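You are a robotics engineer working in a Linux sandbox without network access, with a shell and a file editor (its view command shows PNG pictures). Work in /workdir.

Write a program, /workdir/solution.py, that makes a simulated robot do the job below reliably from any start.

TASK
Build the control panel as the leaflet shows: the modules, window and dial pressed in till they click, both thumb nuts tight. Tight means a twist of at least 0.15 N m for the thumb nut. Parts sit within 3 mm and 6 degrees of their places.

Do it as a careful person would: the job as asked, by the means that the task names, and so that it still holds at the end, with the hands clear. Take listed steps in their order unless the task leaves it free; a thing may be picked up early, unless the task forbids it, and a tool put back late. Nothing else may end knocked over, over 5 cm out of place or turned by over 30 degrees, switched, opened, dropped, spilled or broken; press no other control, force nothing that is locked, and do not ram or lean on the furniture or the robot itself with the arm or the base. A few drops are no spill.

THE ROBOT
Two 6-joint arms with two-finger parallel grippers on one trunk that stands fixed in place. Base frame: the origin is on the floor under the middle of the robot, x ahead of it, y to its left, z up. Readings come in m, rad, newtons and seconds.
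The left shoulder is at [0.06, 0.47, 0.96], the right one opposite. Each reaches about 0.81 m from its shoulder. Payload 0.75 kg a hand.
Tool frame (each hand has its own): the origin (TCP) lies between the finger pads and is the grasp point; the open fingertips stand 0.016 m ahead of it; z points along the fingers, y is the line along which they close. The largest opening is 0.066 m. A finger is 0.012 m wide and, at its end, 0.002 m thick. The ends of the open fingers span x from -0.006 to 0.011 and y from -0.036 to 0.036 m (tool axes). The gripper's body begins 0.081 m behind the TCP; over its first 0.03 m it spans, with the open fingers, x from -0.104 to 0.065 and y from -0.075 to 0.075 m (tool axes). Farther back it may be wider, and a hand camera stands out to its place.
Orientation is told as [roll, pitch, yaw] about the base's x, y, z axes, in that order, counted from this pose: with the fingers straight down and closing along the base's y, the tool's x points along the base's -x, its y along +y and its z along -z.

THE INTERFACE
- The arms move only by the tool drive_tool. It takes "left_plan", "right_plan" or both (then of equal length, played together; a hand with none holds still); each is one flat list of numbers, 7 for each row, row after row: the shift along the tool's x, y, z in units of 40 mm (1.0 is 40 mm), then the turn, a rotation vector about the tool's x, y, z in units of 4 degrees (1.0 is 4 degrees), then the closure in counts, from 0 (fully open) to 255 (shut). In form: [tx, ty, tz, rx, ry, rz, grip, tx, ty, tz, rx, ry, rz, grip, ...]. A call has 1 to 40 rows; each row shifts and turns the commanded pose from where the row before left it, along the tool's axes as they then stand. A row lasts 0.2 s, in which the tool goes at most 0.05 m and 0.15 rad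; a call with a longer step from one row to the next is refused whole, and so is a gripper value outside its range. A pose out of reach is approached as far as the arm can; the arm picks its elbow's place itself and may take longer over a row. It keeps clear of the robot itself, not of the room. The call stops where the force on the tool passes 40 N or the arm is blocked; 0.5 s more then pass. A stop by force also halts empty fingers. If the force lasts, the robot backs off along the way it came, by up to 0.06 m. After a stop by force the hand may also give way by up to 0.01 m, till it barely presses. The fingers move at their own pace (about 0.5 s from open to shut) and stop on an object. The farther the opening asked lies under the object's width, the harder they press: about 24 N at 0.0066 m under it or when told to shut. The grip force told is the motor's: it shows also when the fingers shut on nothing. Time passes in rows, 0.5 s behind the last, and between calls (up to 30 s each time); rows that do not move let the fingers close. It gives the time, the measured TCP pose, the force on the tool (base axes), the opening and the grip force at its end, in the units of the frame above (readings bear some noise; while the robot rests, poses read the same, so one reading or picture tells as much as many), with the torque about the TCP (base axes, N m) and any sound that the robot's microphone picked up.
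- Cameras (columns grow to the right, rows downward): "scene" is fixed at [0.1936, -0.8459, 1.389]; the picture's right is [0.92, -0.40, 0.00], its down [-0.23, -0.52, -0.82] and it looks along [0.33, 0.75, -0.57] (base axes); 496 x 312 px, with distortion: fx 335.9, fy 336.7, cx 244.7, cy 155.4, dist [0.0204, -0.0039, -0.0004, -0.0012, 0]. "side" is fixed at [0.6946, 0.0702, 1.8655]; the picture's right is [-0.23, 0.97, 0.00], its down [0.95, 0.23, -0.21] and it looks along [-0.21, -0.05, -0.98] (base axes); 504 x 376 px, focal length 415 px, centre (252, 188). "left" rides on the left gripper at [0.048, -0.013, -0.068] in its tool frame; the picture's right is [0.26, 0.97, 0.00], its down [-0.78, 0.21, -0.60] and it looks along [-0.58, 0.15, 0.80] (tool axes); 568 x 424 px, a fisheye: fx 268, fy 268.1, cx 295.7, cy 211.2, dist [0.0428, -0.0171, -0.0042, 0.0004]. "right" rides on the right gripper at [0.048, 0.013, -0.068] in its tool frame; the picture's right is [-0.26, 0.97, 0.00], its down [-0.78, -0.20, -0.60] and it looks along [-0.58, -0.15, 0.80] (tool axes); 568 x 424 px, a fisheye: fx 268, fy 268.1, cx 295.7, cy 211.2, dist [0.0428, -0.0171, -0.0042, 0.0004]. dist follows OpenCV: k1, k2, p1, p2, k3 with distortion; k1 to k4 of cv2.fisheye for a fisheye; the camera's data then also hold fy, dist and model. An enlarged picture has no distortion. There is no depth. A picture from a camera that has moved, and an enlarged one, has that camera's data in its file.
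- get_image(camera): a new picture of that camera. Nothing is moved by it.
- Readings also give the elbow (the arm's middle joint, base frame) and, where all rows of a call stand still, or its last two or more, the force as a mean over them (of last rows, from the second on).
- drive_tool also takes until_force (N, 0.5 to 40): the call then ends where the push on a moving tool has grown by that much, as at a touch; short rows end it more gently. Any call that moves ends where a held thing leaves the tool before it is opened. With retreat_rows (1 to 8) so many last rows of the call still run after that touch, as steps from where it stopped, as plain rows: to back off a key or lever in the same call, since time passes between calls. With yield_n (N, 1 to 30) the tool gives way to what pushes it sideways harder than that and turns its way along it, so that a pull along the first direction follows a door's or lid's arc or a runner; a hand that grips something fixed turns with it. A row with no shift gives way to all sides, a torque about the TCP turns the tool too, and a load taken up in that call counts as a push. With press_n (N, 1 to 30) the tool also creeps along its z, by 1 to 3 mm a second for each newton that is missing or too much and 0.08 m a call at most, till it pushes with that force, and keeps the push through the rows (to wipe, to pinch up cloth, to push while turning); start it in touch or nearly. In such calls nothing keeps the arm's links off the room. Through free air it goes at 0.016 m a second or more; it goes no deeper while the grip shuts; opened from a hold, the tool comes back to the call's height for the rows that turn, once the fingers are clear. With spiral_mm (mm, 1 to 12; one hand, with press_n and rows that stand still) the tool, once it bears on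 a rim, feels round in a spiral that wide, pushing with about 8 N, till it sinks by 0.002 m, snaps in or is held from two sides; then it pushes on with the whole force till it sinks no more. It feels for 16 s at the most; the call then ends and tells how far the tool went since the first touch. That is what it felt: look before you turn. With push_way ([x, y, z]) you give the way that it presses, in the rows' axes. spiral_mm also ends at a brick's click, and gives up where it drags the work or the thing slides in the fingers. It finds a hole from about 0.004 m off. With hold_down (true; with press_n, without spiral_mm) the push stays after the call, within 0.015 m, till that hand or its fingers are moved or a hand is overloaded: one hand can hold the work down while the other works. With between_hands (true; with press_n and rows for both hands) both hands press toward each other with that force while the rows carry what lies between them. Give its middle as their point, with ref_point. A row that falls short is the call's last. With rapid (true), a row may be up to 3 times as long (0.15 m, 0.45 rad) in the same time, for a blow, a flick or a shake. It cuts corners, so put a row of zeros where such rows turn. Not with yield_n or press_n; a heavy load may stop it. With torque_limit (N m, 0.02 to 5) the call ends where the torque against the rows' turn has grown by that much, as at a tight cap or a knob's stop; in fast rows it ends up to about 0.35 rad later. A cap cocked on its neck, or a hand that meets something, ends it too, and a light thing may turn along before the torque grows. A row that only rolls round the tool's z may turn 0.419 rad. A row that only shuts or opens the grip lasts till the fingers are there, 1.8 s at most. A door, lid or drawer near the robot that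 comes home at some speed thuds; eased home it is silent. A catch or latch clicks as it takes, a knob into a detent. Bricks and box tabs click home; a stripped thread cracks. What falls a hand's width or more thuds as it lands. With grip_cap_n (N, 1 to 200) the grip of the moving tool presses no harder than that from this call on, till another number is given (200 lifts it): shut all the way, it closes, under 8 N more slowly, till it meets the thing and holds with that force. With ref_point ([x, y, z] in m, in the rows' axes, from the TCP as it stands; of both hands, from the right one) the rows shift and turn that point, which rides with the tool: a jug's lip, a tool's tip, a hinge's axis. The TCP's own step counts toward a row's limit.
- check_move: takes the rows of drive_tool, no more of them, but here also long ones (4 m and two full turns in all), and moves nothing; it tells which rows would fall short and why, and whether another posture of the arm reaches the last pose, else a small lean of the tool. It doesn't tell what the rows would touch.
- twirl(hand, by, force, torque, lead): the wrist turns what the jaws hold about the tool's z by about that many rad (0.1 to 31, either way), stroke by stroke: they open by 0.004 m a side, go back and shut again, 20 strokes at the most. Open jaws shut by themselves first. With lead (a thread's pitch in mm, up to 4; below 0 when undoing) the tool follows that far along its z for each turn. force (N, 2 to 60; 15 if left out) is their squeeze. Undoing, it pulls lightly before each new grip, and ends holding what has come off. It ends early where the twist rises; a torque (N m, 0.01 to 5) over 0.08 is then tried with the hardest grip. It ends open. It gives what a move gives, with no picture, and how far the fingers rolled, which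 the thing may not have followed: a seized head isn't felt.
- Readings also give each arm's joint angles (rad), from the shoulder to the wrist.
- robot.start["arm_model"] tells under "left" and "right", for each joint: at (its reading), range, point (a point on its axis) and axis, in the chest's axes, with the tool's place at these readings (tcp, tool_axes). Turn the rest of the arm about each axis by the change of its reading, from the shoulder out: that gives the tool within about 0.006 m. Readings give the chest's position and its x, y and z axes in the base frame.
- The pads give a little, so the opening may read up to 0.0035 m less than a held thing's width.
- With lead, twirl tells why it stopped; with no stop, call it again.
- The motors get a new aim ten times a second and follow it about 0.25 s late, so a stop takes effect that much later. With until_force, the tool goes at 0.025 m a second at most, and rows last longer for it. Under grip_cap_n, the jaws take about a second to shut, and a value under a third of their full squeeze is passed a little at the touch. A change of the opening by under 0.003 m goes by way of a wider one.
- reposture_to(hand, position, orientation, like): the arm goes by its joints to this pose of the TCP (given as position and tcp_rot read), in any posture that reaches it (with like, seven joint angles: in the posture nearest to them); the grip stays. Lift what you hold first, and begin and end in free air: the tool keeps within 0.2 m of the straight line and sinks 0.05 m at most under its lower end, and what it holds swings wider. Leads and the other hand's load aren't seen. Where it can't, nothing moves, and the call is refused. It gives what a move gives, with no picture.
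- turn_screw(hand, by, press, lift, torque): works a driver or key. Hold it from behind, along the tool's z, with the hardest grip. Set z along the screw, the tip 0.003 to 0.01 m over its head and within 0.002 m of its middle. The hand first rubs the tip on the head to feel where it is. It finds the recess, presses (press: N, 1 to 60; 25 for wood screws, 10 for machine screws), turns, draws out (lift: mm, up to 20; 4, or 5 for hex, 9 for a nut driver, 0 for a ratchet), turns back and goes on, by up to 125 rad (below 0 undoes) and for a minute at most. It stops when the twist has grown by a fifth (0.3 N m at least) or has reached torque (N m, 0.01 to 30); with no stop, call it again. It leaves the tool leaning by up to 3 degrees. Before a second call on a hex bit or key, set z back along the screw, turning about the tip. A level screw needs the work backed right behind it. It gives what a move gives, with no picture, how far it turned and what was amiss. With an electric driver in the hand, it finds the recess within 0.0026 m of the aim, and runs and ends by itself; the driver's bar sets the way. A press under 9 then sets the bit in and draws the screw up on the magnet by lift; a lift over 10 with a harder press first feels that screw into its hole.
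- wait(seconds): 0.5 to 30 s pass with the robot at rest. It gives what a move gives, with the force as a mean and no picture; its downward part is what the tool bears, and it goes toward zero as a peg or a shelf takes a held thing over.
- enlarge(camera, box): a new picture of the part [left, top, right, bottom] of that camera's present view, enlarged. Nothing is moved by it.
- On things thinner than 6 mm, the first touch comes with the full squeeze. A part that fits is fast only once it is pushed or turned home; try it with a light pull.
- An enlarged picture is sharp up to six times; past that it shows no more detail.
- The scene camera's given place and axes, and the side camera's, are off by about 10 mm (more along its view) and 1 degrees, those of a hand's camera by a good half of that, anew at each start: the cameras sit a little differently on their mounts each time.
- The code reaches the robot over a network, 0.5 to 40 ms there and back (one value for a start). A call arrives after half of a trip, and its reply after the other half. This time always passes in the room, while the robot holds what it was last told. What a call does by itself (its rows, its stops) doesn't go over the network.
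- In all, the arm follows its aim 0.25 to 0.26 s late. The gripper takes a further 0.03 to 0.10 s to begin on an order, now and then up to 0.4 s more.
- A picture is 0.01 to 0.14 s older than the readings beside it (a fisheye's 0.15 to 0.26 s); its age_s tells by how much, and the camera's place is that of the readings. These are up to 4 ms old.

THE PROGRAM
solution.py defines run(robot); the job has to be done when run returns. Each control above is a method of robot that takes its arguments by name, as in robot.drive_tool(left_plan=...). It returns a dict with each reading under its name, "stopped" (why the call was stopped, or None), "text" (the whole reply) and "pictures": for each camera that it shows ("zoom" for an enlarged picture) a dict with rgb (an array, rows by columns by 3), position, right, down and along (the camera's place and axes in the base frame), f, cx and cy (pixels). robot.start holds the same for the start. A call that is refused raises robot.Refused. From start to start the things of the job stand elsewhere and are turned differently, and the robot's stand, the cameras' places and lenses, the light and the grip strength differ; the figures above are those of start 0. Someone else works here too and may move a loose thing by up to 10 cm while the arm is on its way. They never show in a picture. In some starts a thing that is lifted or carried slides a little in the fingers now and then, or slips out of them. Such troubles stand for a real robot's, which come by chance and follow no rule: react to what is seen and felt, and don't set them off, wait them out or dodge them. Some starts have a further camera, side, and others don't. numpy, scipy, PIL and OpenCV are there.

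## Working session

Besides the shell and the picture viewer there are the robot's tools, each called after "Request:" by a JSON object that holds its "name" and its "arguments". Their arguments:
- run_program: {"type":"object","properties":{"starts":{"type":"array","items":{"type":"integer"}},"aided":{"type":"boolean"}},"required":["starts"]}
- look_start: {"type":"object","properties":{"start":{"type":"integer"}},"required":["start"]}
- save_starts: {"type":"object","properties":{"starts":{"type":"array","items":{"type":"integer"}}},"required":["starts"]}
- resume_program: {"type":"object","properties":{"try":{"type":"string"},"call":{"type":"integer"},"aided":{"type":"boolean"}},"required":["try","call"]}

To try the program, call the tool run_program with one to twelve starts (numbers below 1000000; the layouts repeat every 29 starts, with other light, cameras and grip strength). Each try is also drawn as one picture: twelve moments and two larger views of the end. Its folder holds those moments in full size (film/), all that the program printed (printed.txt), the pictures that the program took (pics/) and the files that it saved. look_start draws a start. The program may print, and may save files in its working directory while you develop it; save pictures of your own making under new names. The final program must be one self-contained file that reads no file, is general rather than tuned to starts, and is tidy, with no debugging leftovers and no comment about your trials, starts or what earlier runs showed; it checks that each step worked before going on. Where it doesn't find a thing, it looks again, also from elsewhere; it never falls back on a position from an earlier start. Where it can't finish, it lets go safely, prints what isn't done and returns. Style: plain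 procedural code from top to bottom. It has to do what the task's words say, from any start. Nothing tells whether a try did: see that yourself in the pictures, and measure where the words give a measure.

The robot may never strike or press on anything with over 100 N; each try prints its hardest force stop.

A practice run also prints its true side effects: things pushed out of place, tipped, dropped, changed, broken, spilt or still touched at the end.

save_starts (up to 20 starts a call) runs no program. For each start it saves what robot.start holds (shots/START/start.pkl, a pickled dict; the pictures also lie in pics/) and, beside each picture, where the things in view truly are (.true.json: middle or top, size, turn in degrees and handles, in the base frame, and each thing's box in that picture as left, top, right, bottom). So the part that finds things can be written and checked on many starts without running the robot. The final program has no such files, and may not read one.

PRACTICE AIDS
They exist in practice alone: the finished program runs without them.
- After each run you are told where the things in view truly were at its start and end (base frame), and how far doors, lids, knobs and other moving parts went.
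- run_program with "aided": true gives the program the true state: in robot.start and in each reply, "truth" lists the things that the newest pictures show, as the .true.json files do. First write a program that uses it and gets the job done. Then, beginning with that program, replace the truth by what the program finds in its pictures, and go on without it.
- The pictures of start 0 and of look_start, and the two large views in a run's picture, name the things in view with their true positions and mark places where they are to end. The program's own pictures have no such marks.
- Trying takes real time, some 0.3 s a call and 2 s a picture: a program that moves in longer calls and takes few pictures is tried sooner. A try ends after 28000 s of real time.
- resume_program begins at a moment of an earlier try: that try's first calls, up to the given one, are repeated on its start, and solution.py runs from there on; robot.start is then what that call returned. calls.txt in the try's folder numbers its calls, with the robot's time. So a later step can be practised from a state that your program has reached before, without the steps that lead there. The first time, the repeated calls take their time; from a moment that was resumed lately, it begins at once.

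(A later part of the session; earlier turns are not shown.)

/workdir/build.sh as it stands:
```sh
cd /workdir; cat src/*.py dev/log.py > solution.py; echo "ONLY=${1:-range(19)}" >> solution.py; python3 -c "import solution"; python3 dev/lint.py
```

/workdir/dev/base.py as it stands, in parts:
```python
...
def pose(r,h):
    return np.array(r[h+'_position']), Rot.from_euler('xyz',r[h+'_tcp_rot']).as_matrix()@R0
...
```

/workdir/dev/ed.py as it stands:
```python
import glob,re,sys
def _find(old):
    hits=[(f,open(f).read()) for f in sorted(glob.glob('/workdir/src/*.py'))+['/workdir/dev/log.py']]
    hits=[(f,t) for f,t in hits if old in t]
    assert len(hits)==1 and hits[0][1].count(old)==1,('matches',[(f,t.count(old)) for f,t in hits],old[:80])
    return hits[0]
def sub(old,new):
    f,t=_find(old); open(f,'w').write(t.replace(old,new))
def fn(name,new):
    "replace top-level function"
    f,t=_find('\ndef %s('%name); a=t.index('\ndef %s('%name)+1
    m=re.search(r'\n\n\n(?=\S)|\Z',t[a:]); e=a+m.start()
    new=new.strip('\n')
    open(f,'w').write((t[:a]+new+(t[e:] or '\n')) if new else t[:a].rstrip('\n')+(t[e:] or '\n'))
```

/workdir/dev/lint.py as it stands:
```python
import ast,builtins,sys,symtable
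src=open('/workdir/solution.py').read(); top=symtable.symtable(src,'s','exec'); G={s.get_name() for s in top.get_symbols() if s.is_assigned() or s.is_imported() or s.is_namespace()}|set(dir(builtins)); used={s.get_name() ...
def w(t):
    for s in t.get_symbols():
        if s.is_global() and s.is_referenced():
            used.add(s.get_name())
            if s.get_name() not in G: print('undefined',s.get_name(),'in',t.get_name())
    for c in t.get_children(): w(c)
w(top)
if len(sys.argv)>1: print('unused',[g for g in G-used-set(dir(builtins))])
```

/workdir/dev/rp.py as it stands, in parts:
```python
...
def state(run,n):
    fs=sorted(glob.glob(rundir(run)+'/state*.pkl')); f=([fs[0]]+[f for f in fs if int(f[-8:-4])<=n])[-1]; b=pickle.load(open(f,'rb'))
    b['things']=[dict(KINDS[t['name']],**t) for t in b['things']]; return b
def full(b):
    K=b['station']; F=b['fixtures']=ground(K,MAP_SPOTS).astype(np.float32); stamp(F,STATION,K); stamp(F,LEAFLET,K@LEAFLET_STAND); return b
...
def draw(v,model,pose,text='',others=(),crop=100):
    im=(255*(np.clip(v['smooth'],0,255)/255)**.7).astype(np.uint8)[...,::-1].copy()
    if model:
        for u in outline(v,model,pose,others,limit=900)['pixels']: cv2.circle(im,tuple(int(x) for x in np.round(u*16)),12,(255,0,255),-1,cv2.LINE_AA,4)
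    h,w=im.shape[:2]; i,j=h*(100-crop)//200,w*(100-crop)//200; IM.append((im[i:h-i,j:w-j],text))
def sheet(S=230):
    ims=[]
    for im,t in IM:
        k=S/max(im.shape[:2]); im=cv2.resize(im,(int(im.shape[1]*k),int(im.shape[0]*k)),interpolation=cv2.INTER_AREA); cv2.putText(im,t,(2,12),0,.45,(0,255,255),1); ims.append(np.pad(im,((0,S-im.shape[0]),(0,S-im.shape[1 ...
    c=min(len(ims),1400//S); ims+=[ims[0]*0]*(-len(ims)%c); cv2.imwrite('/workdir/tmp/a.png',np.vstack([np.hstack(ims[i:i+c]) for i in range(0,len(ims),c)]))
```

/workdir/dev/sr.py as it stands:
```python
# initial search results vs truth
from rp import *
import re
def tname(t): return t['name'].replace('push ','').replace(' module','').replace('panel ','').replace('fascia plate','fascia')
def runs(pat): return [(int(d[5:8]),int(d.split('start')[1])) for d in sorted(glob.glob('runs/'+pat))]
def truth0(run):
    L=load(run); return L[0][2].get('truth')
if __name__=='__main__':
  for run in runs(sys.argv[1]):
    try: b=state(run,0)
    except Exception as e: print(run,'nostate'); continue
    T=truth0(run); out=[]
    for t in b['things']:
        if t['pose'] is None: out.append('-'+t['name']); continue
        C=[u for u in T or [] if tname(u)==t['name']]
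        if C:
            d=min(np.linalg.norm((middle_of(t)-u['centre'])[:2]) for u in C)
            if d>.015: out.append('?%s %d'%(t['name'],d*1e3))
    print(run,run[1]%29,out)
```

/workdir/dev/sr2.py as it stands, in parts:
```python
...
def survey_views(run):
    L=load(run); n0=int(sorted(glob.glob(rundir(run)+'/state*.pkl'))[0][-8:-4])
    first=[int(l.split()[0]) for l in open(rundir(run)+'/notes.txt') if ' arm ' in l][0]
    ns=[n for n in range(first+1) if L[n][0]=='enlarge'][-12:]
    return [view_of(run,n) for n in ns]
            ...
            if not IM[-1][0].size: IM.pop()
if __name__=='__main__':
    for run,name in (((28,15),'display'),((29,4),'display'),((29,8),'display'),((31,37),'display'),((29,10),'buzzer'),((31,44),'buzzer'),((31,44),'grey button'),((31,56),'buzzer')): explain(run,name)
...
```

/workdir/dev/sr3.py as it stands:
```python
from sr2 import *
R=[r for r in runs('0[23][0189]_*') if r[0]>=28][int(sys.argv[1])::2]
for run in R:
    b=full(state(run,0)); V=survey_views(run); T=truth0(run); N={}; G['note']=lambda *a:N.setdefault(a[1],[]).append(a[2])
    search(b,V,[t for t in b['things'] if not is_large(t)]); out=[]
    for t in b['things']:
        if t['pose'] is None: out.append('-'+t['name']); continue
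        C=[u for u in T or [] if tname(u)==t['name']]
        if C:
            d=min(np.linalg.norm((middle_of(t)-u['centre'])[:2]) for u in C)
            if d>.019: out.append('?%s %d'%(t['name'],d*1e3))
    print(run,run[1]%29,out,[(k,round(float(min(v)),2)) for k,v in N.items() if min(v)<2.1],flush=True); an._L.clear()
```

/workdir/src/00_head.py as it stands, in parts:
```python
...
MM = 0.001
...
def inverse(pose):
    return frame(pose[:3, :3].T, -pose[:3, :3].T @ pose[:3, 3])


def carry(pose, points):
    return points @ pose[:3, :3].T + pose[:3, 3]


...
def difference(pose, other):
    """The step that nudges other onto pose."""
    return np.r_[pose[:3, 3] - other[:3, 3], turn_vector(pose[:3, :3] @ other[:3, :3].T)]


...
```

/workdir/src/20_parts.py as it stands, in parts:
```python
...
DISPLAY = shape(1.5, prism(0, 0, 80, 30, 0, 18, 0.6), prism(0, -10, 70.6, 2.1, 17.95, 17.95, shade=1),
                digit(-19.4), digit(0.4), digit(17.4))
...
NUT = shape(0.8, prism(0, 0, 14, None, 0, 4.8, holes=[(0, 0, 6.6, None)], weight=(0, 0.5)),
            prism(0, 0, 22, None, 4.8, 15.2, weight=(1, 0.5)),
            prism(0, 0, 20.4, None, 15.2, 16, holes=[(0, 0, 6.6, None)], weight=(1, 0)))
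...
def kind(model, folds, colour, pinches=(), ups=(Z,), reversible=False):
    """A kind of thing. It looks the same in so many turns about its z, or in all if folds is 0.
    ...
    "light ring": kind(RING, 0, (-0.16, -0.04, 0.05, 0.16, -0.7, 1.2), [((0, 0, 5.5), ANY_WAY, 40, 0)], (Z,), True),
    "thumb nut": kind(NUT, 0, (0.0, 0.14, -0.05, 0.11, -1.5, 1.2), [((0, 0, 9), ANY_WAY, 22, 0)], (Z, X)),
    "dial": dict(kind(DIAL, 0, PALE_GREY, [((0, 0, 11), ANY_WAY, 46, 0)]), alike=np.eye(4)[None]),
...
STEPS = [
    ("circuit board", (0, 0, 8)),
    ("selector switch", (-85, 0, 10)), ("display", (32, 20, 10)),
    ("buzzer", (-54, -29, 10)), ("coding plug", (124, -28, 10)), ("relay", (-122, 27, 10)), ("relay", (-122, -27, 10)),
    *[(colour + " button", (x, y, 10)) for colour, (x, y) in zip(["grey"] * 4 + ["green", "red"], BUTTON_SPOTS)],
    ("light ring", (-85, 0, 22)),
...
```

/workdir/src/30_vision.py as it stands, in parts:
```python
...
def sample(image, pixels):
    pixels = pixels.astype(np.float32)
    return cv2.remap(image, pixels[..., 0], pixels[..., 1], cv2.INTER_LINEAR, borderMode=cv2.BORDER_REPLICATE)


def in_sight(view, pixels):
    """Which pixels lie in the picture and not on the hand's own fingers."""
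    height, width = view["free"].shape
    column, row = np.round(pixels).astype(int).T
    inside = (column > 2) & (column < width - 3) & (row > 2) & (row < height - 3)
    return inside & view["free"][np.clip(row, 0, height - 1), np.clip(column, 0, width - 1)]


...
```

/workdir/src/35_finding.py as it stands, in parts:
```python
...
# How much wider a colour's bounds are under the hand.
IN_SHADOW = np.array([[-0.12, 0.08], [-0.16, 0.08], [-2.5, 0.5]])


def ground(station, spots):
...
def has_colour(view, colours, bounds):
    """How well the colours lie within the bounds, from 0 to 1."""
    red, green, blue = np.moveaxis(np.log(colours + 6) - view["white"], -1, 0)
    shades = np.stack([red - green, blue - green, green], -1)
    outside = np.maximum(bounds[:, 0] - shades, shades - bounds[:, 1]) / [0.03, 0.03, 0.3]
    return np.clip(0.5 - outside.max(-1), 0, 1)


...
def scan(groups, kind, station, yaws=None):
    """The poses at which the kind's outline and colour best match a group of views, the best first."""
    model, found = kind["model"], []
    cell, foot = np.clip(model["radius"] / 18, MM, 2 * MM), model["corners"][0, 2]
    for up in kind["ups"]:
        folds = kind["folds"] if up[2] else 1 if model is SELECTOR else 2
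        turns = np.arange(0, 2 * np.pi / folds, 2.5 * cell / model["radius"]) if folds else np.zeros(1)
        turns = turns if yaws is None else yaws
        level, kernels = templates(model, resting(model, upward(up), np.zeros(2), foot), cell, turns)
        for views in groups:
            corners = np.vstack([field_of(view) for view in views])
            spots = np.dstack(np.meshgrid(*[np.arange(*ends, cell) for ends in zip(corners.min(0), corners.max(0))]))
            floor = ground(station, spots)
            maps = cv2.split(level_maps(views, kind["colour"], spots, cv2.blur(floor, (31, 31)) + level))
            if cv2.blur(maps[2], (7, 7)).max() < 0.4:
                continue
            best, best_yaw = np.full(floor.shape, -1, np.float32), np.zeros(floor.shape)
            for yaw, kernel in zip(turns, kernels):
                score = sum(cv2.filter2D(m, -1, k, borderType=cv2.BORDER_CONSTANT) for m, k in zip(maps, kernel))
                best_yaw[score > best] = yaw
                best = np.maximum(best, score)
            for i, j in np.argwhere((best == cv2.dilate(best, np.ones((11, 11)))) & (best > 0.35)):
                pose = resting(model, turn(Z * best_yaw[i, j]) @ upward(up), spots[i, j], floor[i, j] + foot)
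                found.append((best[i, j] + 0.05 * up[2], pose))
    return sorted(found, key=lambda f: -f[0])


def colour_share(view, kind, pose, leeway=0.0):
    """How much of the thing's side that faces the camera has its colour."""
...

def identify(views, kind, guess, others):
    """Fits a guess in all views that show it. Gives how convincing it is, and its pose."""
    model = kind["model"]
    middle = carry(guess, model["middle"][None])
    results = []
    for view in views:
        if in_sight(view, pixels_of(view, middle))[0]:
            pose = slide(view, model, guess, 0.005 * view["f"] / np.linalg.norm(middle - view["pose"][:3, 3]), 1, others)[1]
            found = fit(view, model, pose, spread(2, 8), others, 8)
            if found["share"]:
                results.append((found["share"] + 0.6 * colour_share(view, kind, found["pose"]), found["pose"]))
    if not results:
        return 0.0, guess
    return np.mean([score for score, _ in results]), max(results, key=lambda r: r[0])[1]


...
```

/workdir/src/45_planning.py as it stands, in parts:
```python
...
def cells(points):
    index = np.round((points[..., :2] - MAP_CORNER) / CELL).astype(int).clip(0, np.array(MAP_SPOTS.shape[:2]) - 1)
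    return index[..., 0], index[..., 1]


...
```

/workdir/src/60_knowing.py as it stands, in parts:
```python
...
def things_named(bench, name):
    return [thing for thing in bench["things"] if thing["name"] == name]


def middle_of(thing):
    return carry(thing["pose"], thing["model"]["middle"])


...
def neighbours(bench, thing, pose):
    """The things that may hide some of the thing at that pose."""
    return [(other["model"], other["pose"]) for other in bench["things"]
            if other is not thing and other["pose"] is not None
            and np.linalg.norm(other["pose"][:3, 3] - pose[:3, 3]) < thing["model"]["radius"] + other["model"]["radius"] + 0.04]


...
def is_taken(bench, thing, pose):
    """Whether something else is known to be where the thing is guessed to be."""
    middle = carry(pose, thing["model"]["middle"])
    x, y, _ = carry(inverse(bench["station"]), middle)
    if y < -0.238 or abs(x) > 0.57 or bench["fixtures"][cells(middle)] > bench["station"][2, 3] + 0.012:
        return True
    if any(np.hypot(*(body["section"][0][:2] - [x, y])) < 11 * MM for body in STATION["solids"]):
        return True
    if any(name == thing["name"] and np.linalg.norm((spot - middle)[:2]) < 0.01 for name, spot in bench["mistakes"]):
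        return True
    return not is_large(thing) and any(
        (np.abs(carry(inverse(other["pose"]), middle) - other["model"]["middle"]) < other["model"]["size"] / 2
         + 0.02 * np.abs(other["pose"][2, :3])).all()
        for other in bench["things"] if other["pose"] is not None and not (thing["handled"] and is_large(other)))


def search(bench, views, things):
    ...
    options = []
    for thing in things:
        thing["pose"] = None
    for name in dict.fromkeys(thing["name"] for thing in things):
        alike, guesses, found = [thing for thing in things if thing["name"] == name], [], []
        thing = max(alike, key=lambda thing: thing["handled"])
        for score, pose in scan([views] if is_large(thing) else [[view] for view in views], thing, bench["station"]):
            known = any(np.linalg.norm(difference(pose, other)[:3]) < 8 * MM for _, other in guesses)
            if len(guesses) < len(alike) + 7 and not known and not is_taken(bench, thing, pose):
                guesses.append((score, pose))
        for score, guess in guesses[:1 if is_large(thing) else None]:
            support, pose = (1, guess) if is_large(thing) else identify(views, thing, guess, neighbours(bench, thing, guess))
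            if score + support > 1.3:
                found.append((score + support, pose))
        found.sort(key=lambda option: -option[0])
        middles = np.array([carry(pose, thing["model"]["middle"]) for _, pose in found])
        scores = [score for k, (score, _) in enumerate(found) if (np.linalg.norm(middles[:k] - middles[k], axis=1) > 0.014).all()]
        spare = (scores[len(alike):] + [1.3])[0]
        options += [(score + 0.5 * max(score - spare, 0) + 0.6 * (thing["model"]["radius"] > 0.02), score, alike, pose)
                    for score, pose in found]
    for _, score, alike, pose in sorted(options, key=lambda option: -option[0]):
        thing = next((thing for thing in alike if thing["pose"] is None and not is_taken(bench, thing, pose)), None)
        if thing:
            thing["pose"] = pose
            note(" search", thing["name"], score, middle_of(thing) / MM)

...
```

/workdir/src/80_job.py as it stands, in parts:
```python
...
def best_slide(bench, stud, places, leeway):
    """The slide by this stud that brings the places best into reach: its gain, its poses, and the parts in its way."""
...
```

```bash
cd /workdir; pkill -f sr3.py; cd dev; python3 - <<'E'
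from ed import *
sub('''    if y < -0.238 or abs(x) > 0.57 or bench''','''    if abs(x) > 0.57 or bench''')
sub('''best[i, j] + 0.05 * up[2], pose''','''best[i, j] + 0.15 * up[2] - 0.1, pose''')
sub('''def identify(views''','''def is_on_table(views, station, pose):
    """Whether the pose lies over the mat, or in front of it with the table's wood to both sides."""
    x, y, _ = carry(inverse(station), pose[:3, 3])
    spots = carry(station, np.linspace([x - 0.09, y, -0.009], [x + 0.09, y, -0.009], 30))
    return y > -0.228 or any(
        has_colour(view, sample(view["smooth"], pixels[None]), WOOD)[0] @ in_sight(view, pixels) > 8
        for view, pixels in ((view, pixels_of(view, spots)) for view in views))


def has_stripe(view, pose):
    """Whether an orange stripe runs along the top of a display at that pose."""
    x, y = np.mgrid[-30:31:5, -13:14]
    spots = carry(pose, np.dstack([x, y, 0 * x + 18]) * MM)
    red, _, blue = np.median(np.log(sample(view["smooth"], pixels_of(view, spots)) + 6), axis=0).T
    return pose[2, 2] > 0.7 and np.max(red - blue) > np.median(red - blue) + 0.2


def identify(views''')
sub('''                results.append((found["share"] + 0.6 * colour_share(view, kind, found["pose"]), found["pose"]))''',
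'''                stripe = model is DISPLAY and has_stripe(view, found["pose"])
                results.append((found["share"] + 0.6 * (colour_share(view, kind, found["pose"]) + stripe), found["pose"]))''')
sub('''IN_SHADOW = np.array([[-0.12, 0.08], [-0.16, 0.08], [-2.5, 0.5]])
''','''IN_SHADOW = np.array([[-0.12, 0.08], [-0.16, 0.08], [-2.5, 0.5]])
WOOD = np.array([[0.1, 0.6], [-1.2, -0.12], [-2.5, 1.2]])
''')
sub('''            if len(guesses) < len(alike) + 7 and not known and not is_taken(bench, thing, pose):''',
'''            if (len(guesses) < len(alike) + 7 and not known and not is_taken(bench, thing, pose)
                    and is_on_table(views, bench["station"], pose)):''')
E
cd ..; sh build.sh; (OMP_NUM_THREADS=1 python3 dev/sr3.py 0 > tmp/sr0.txt 2>&1 &) ; (OMP_NUM_THREADS=1 python3 dev/sr3.py 1 > tmp/sr1.txt 2>&1 &); cat > tmp/x.py <<'E'
import sys,time; sys.path.insert(0,'dev')
from rp import *
for run,n in (((29,14),99),((29,14),680),((29,1),160),((29,1),755),((29,19),810),((29,10),610),((29,4),1100)):
    b=full(state(run,n)); b['lane']=[]; done=sum(t['seat'] is not None for t in b['things'])-1; t0=time.time()
    cases=[([p for k,p in STEPS[1:] if k!='thumb nut'],.06)] if done<14 else [([(x,0,33),(-85,0,0),(32,20,0)],[.008,w,w]) for x,w in ((-138*np.sign(-b['things'][0]['pose'][1,0]),1),(138*np.sign(-b['things'][0]['pose'][1,0]),.05))]
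    for pl,lw in cases:
        print(run,done,b['things'][0]['pose'][:2,3]*1e3,end=' ')
        for x in (-138,138):
            s=best_slide(b,np.array([x,0,0])*MM,pl,lw); print('| %.1f'%s['gain'],(difference(s['path'][-1],s['path'][0])/U)[[0,1,5]],[t['name'] for t in s['in way']],int(1e3*min(np.linalg.norm((carry(s['path'][-1],np.array(pl[0])*MM)-a['shoulder'])[:2]) for a in b['arms'])),end='')
        print(' %.1fs'%(time.time()-t0))
E
python3 tmp/x.py
```

```text
(29, 14) 1 [589.8 -25.4] | 0.7 [-21.8 -16.8   7.6] [] 655| 0.6 [-28.5 -19.7  -8.9] [] 671 0.3s
(29, 14) 7 [568.4 -54.5] | 0.5 [-17.6 -45.5   5.2] [] 668| 0.6 [-21.6 -91.   -3.5] [] 645 0.3s
(29, 1) 0 [580.6   3.6] | 0.0 [0. 0. 0.] [] 649| 0.0 [0. 0. 0.] [] 649 0.5s
(29, 1) 7 [552.1 -10.2] | 0.0 [-5.7 -0.9 -1.8] [] 602| 0.7 [-30.7  -2.2  10.1] [] 595 0.3s
(29, 19) 8 [519.4 -54.8] | 0.0 [0. 0. 0.] [] 637| 0.0 [0. 0. 0.] [] 637 0.1s
(29, 10) 7 [532.9 -38.4] | 0.0 [0. 0. 0.] [] 641| 0.0 [0. 0. 0.] [] 641 0.3s
(29, 4) 7 [553.9  12. ] | 0.0 [ 2.9 -0.6 -0.9] [] 608| 0.4 [ -4.5 -16.5  -2.5] [] 614 0.4s
```

```bash
cd /workdir; sed -i 's/if done<14 else/if panel_top(b)["model"] is not FASCIA else/' tmp/x.py; python3 tmp/x.py | grep -v " [01] \["; sleep 500; cat tmp/sr0.txt tmp/sr1.txt | grep -v "\[\] \[\]"; cat tmp/sr?.txt | wc -l
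```

```text
(29, 14) 7 [568.4 -54.5] | 0.5 [-17.6 -45.5   5.2] [] 668| 0.6 [-21.6 -91.   -3.5] [] 645 0.2s
(29, 1) 7 [552.1 -10.2] | 0.0 [-5.7 -0.9 -1.8] [] 602| 0.7 [-30.7  -2.2  10.1] [] 595 0.3s
(29, 19) 8 [519.4 -54.8] | 0.0 [0. 0. 0.] [] 637| 0.0 [0. 0. 0.] [] 637 0.1s
(29, 10) 7 [532.9 -38.4] | 0.0 [0. 0. 0.] [] 641| 0.0 [0. 0. 0.] [] 641 0.2s
(29, 4) 7 [553.9  12. ] | 0.0 [0. 0. 0.] [] 565| 0.1 [-5.8  1.2 -1.8] [] 562 0.1s
(29, 4) 7 [553.9  12. ] | 11.8 [ 17.3 -72.7  -0.3] [] 606| 19.3 [  2.  -70.1  -3.7] [] 586 0.4s
(28, 14) 14 ['-window'] []
(28, 2) 2 ['-window'] []
(28, 4) 4 ['-window'] []
(29, 14) 14 ['-window'] []
(29, 4) 4 ['-window'] [('thumb nut', 1.91)]
(30, 10) 10 [] [('buzzer', 1.71)]
(28, 11) 11 [] [('thumb nut', 1.77)]
(28, 17) 17 [] [('thumb nut', 1.61)]
(28, 20) 20 [] [('selector switch', 1.6)]
(28, 9) 9 [] [('selector switch', 1.59)]
(29, 10) 10 [] [('buzzer', 1.66)]
(29, 18) 18 [] [('window', 1.33)]
(29, 2) 2 ['-window'] []
(29, 23) 23 [] [('selector switch', 1.82)]
(30, 2) 2 [] [('window', 1.33)]
(30, 23) 23 [] [('selector switch', 1.79)]
(30, 3) 3 [] [('buzzer', 2.03)]
34
```

```bash
cd /workdir; cat > tmp/x.py <<'E'
import sys; sys.path.insert(0,'dev')
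from sr2 import *
for run,name in (((28,2),'window'),((29,18),'window'),((28,17),'thumb nut'),((28,11),'thumb nut'),((29,4),'thumb nut'),((28,9),'selector switch')):
    b=full(state(run,0)); V=survey_views(run); print(run,name,'was',[middle_of(t)*1e3 for t in things_named(b,name)])
    for t in things_named(b,name): t['pose']=None
    k=0; seen=[]
    for sc,p in scan([[v] for v in V],t,b['station']):
        m=carry(p,t['model']['middle'])
        if any(np.linalg.norm(m-o)<.008 for o in seen) or is_taken(b,t,p): continue
        seen.append(m); s=carry(inverse(b['station']),m)*1e3; on=is_on_table(V,b['station'],p)
        if not on and (run!=(28,2) or abs(m[1]+.2)>.03): continue
        sup,q=identify(V,t,p,neighbours(b,t,p)); print('  ','%.2f %.2f'%(sc,sup),m*1e3,s[:2],on,'up %.1f'%p[2,2]); k+=1
        v=min(V,key=lambda v:np.linalg.norm(v['target']-m)); px=pixels_of(v,m[None])[0].astype(int); r=int(2.2*t['model']['radius']*v['f']/.29)+10
        draw(v,None,q,'%d %.2f+%.2f'%(run[1],sc,sup)); IM[-1]=(IM[-1][0][max(px[1]-r,0):px[1]+r,max(px[0]-r,0):px[0]+r],IM[-1][1])
        if not IM[-1][0].size: IM.pop()
        if k>2: break
sheet(155)
E
python3 tmp/x.py
```

```text
(28, 2) window was [array([ 301.2, -206.5,  746.1])]
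   0.71 0.36 [ 472.6 -108.6  755.1] [ 68.9 -84.5] True up 1.0
   0.68 0.44 [ 486.6 -104.6  755.1] [ 64.8 -70.5] True up 1.0
   0.66 0.62 [346.7 -85.9 755.1] [  47.3 -210.6] True up 1.0
(29, 18) window was [array([264. , 312.7, 742.3])]
   0.80 0.45 [ 449.2 -117.6  753.4] [ 91.9 -74.4] True up 1.0
   0.68 0.35 [446.5 -88.7 753.4] [ 63.  -76.3] True up 1.0
   0.65 0.67 [ 537.4 -181.5  753.4] [158.1  12.2] True up 1.0
(28, 17) thumb nut was [array([ 412. , -510.2,  755.2]), array([ 633.2, -226.2,  759. ])]
   1.25 1.42 [ 411.9 -510.4  755.6] [ 323.3 -104.2] True up 1.0
   0.81 0.78 [630.    2.3 758.6] [-189.3  114. ] True up 0.0
   0.80 0.78 [630.   11.3 758.6] [-198.3  114. ] True up 0.0
(28, 11) thumb nut was [array([ 405.8, -369.8,  759.1]), array([ 656.9, -130.1,  761.4])]
   1.23 1.46 [ 405.7 -369.8  759.3] [ 367.5 -119.8] True up 1.0
   0.78 0.71 [656.7 -14.5 762.3] [  1.5 115.5] True up 0.0
   0.76 1.01 [ 651.7 -122.5  762.3] [109.7 115.2] True up 0.0
(29, 4) thumb nut was [array([ 549.6, -496.9,  747.2]), array([ 686.4, -142.8,  758.6])]
   1.28 1.41 [ 549.7 -498.   747.3] [477.1  -7.5] True up 1.0
   0.81 1.09 [ 348.7 -119.5  756.3] [ 104.  -218.3] True up 1.0
   0.81 0.79 [682.3 -55.1 759.3] [ 30.9 113.5] True up 0.0
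(28, 9) selector switch was [array([504.7, 432.6, 753.4])]
   0.64 0.94 [509.8 433.7 756. ] [-469.1    4.5] True up 1.0
   0.46 0.61 [529.8 426.6 756. ] [-462.    24.5] True up 1.0
   0.38 0.60 [ 368.8 -246.3  761. ] [ 211.  -136.5] True up 0.0
```

View /workdir/tmp/a.png

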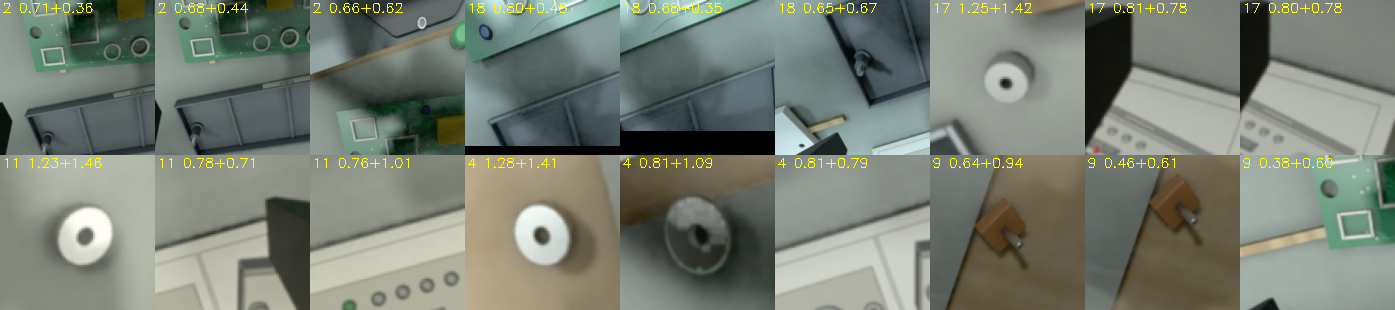

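```bash
cd /workdir; cat > dev/mos.py <<'E'
from sr2 import *
def mosaic(run,c=.0016):
    b=state(run,0); V=survey_views(run); x,y=np.meshgrid(np.arange(-.56,.56,c),np.arange(.2,-.28,-c)); P=carry(b['station'],np.dstack([x,y,0*x+.005])); im=np.zeros((*x.shape,3)); best=np.full(x.shape,9.)
    for v in V:
        px=pixels_of(v,P); d=np.linalg.norm(P-v['target'],axis=2); ok=in_sight(v,px.reshape(-1,2)).reshape(x.shape)&(d<best); im[ok]=sample(v['smooth'],px)[ok]; best[ok]=d[ok]
    im=im[...,::-1].clip(0,255).astype(np.uint8).copy(); cv2.putText(im,str(run[1]),(4,20),0,.7,(0,255,255),2); return im
if __name__=='__main__':
    M=[mosaic(eval(a)) for a in sys.argv[1:]]; M+=[M[0]*0]*(len(M)%2)
    cv2.imwrite('tmp/a.png',np.vstack([np.hstack(M[i:i+2]) for i in range(0,len(M),2)]))
E
python3 dev/mos.py 28,2 29,18 28,11 28,17;  cat tmp/sr0.txt tmp/sr1.txt | grep "^(3" | grep -v "\[\] \[\]"
```

```text
(30, 10) 10 [] [('buzzer', 1.71)]
(31, 31) 2 ['-window'] []
(30, 2) 2 [] [('window', 1.33)]
(30, 23) 23 [] [('selector switch', 1.79)]
(30, 3) 3 [] [('buzzer', 2.03)]
```

View /workdir/tmp/a.png

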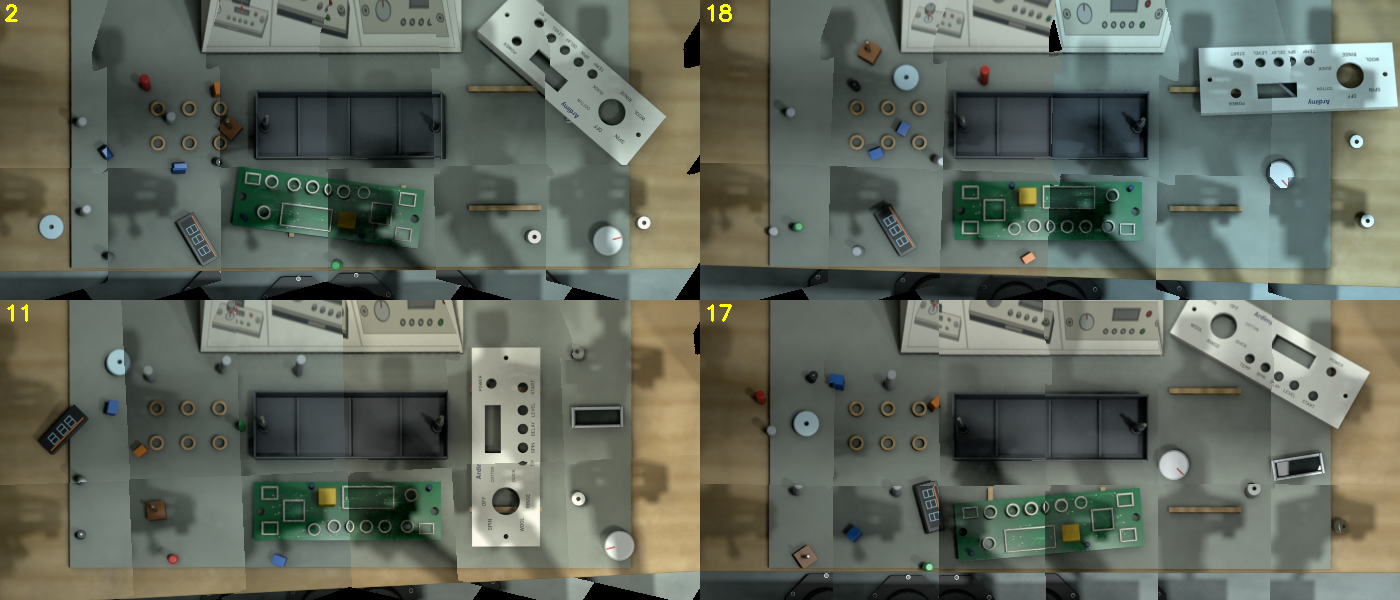

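```bash
cd /workdir; pkill -f sr3.py; cd dev; python3 - <<'E'
from ed import *
sub('''    if abs(x) > 0.57 or bench["fixtures"][cells(middle)] > bench''','''    behind = middle + 0.018 * bench["station"][:3, 1]
    if abs(x) > 0.57 or bench["fixtures"][cells(behind)] > bench''')
sub('''kind(NUT, 0, (0.0, 0.14, -0.05, 0.11, -1.5, 1.2)''','''kind(NUT, 0, (-0.01, 0.2, -0.15, 0.11, -2.0, 1.2)''')
sub('if score + support > 1.3:','if score + support > 1.45:')
sub('+ [1.3])[0]','+ [1.45])[0]')
E
cd ..; sh build.sh
```

```text
(no output)
```

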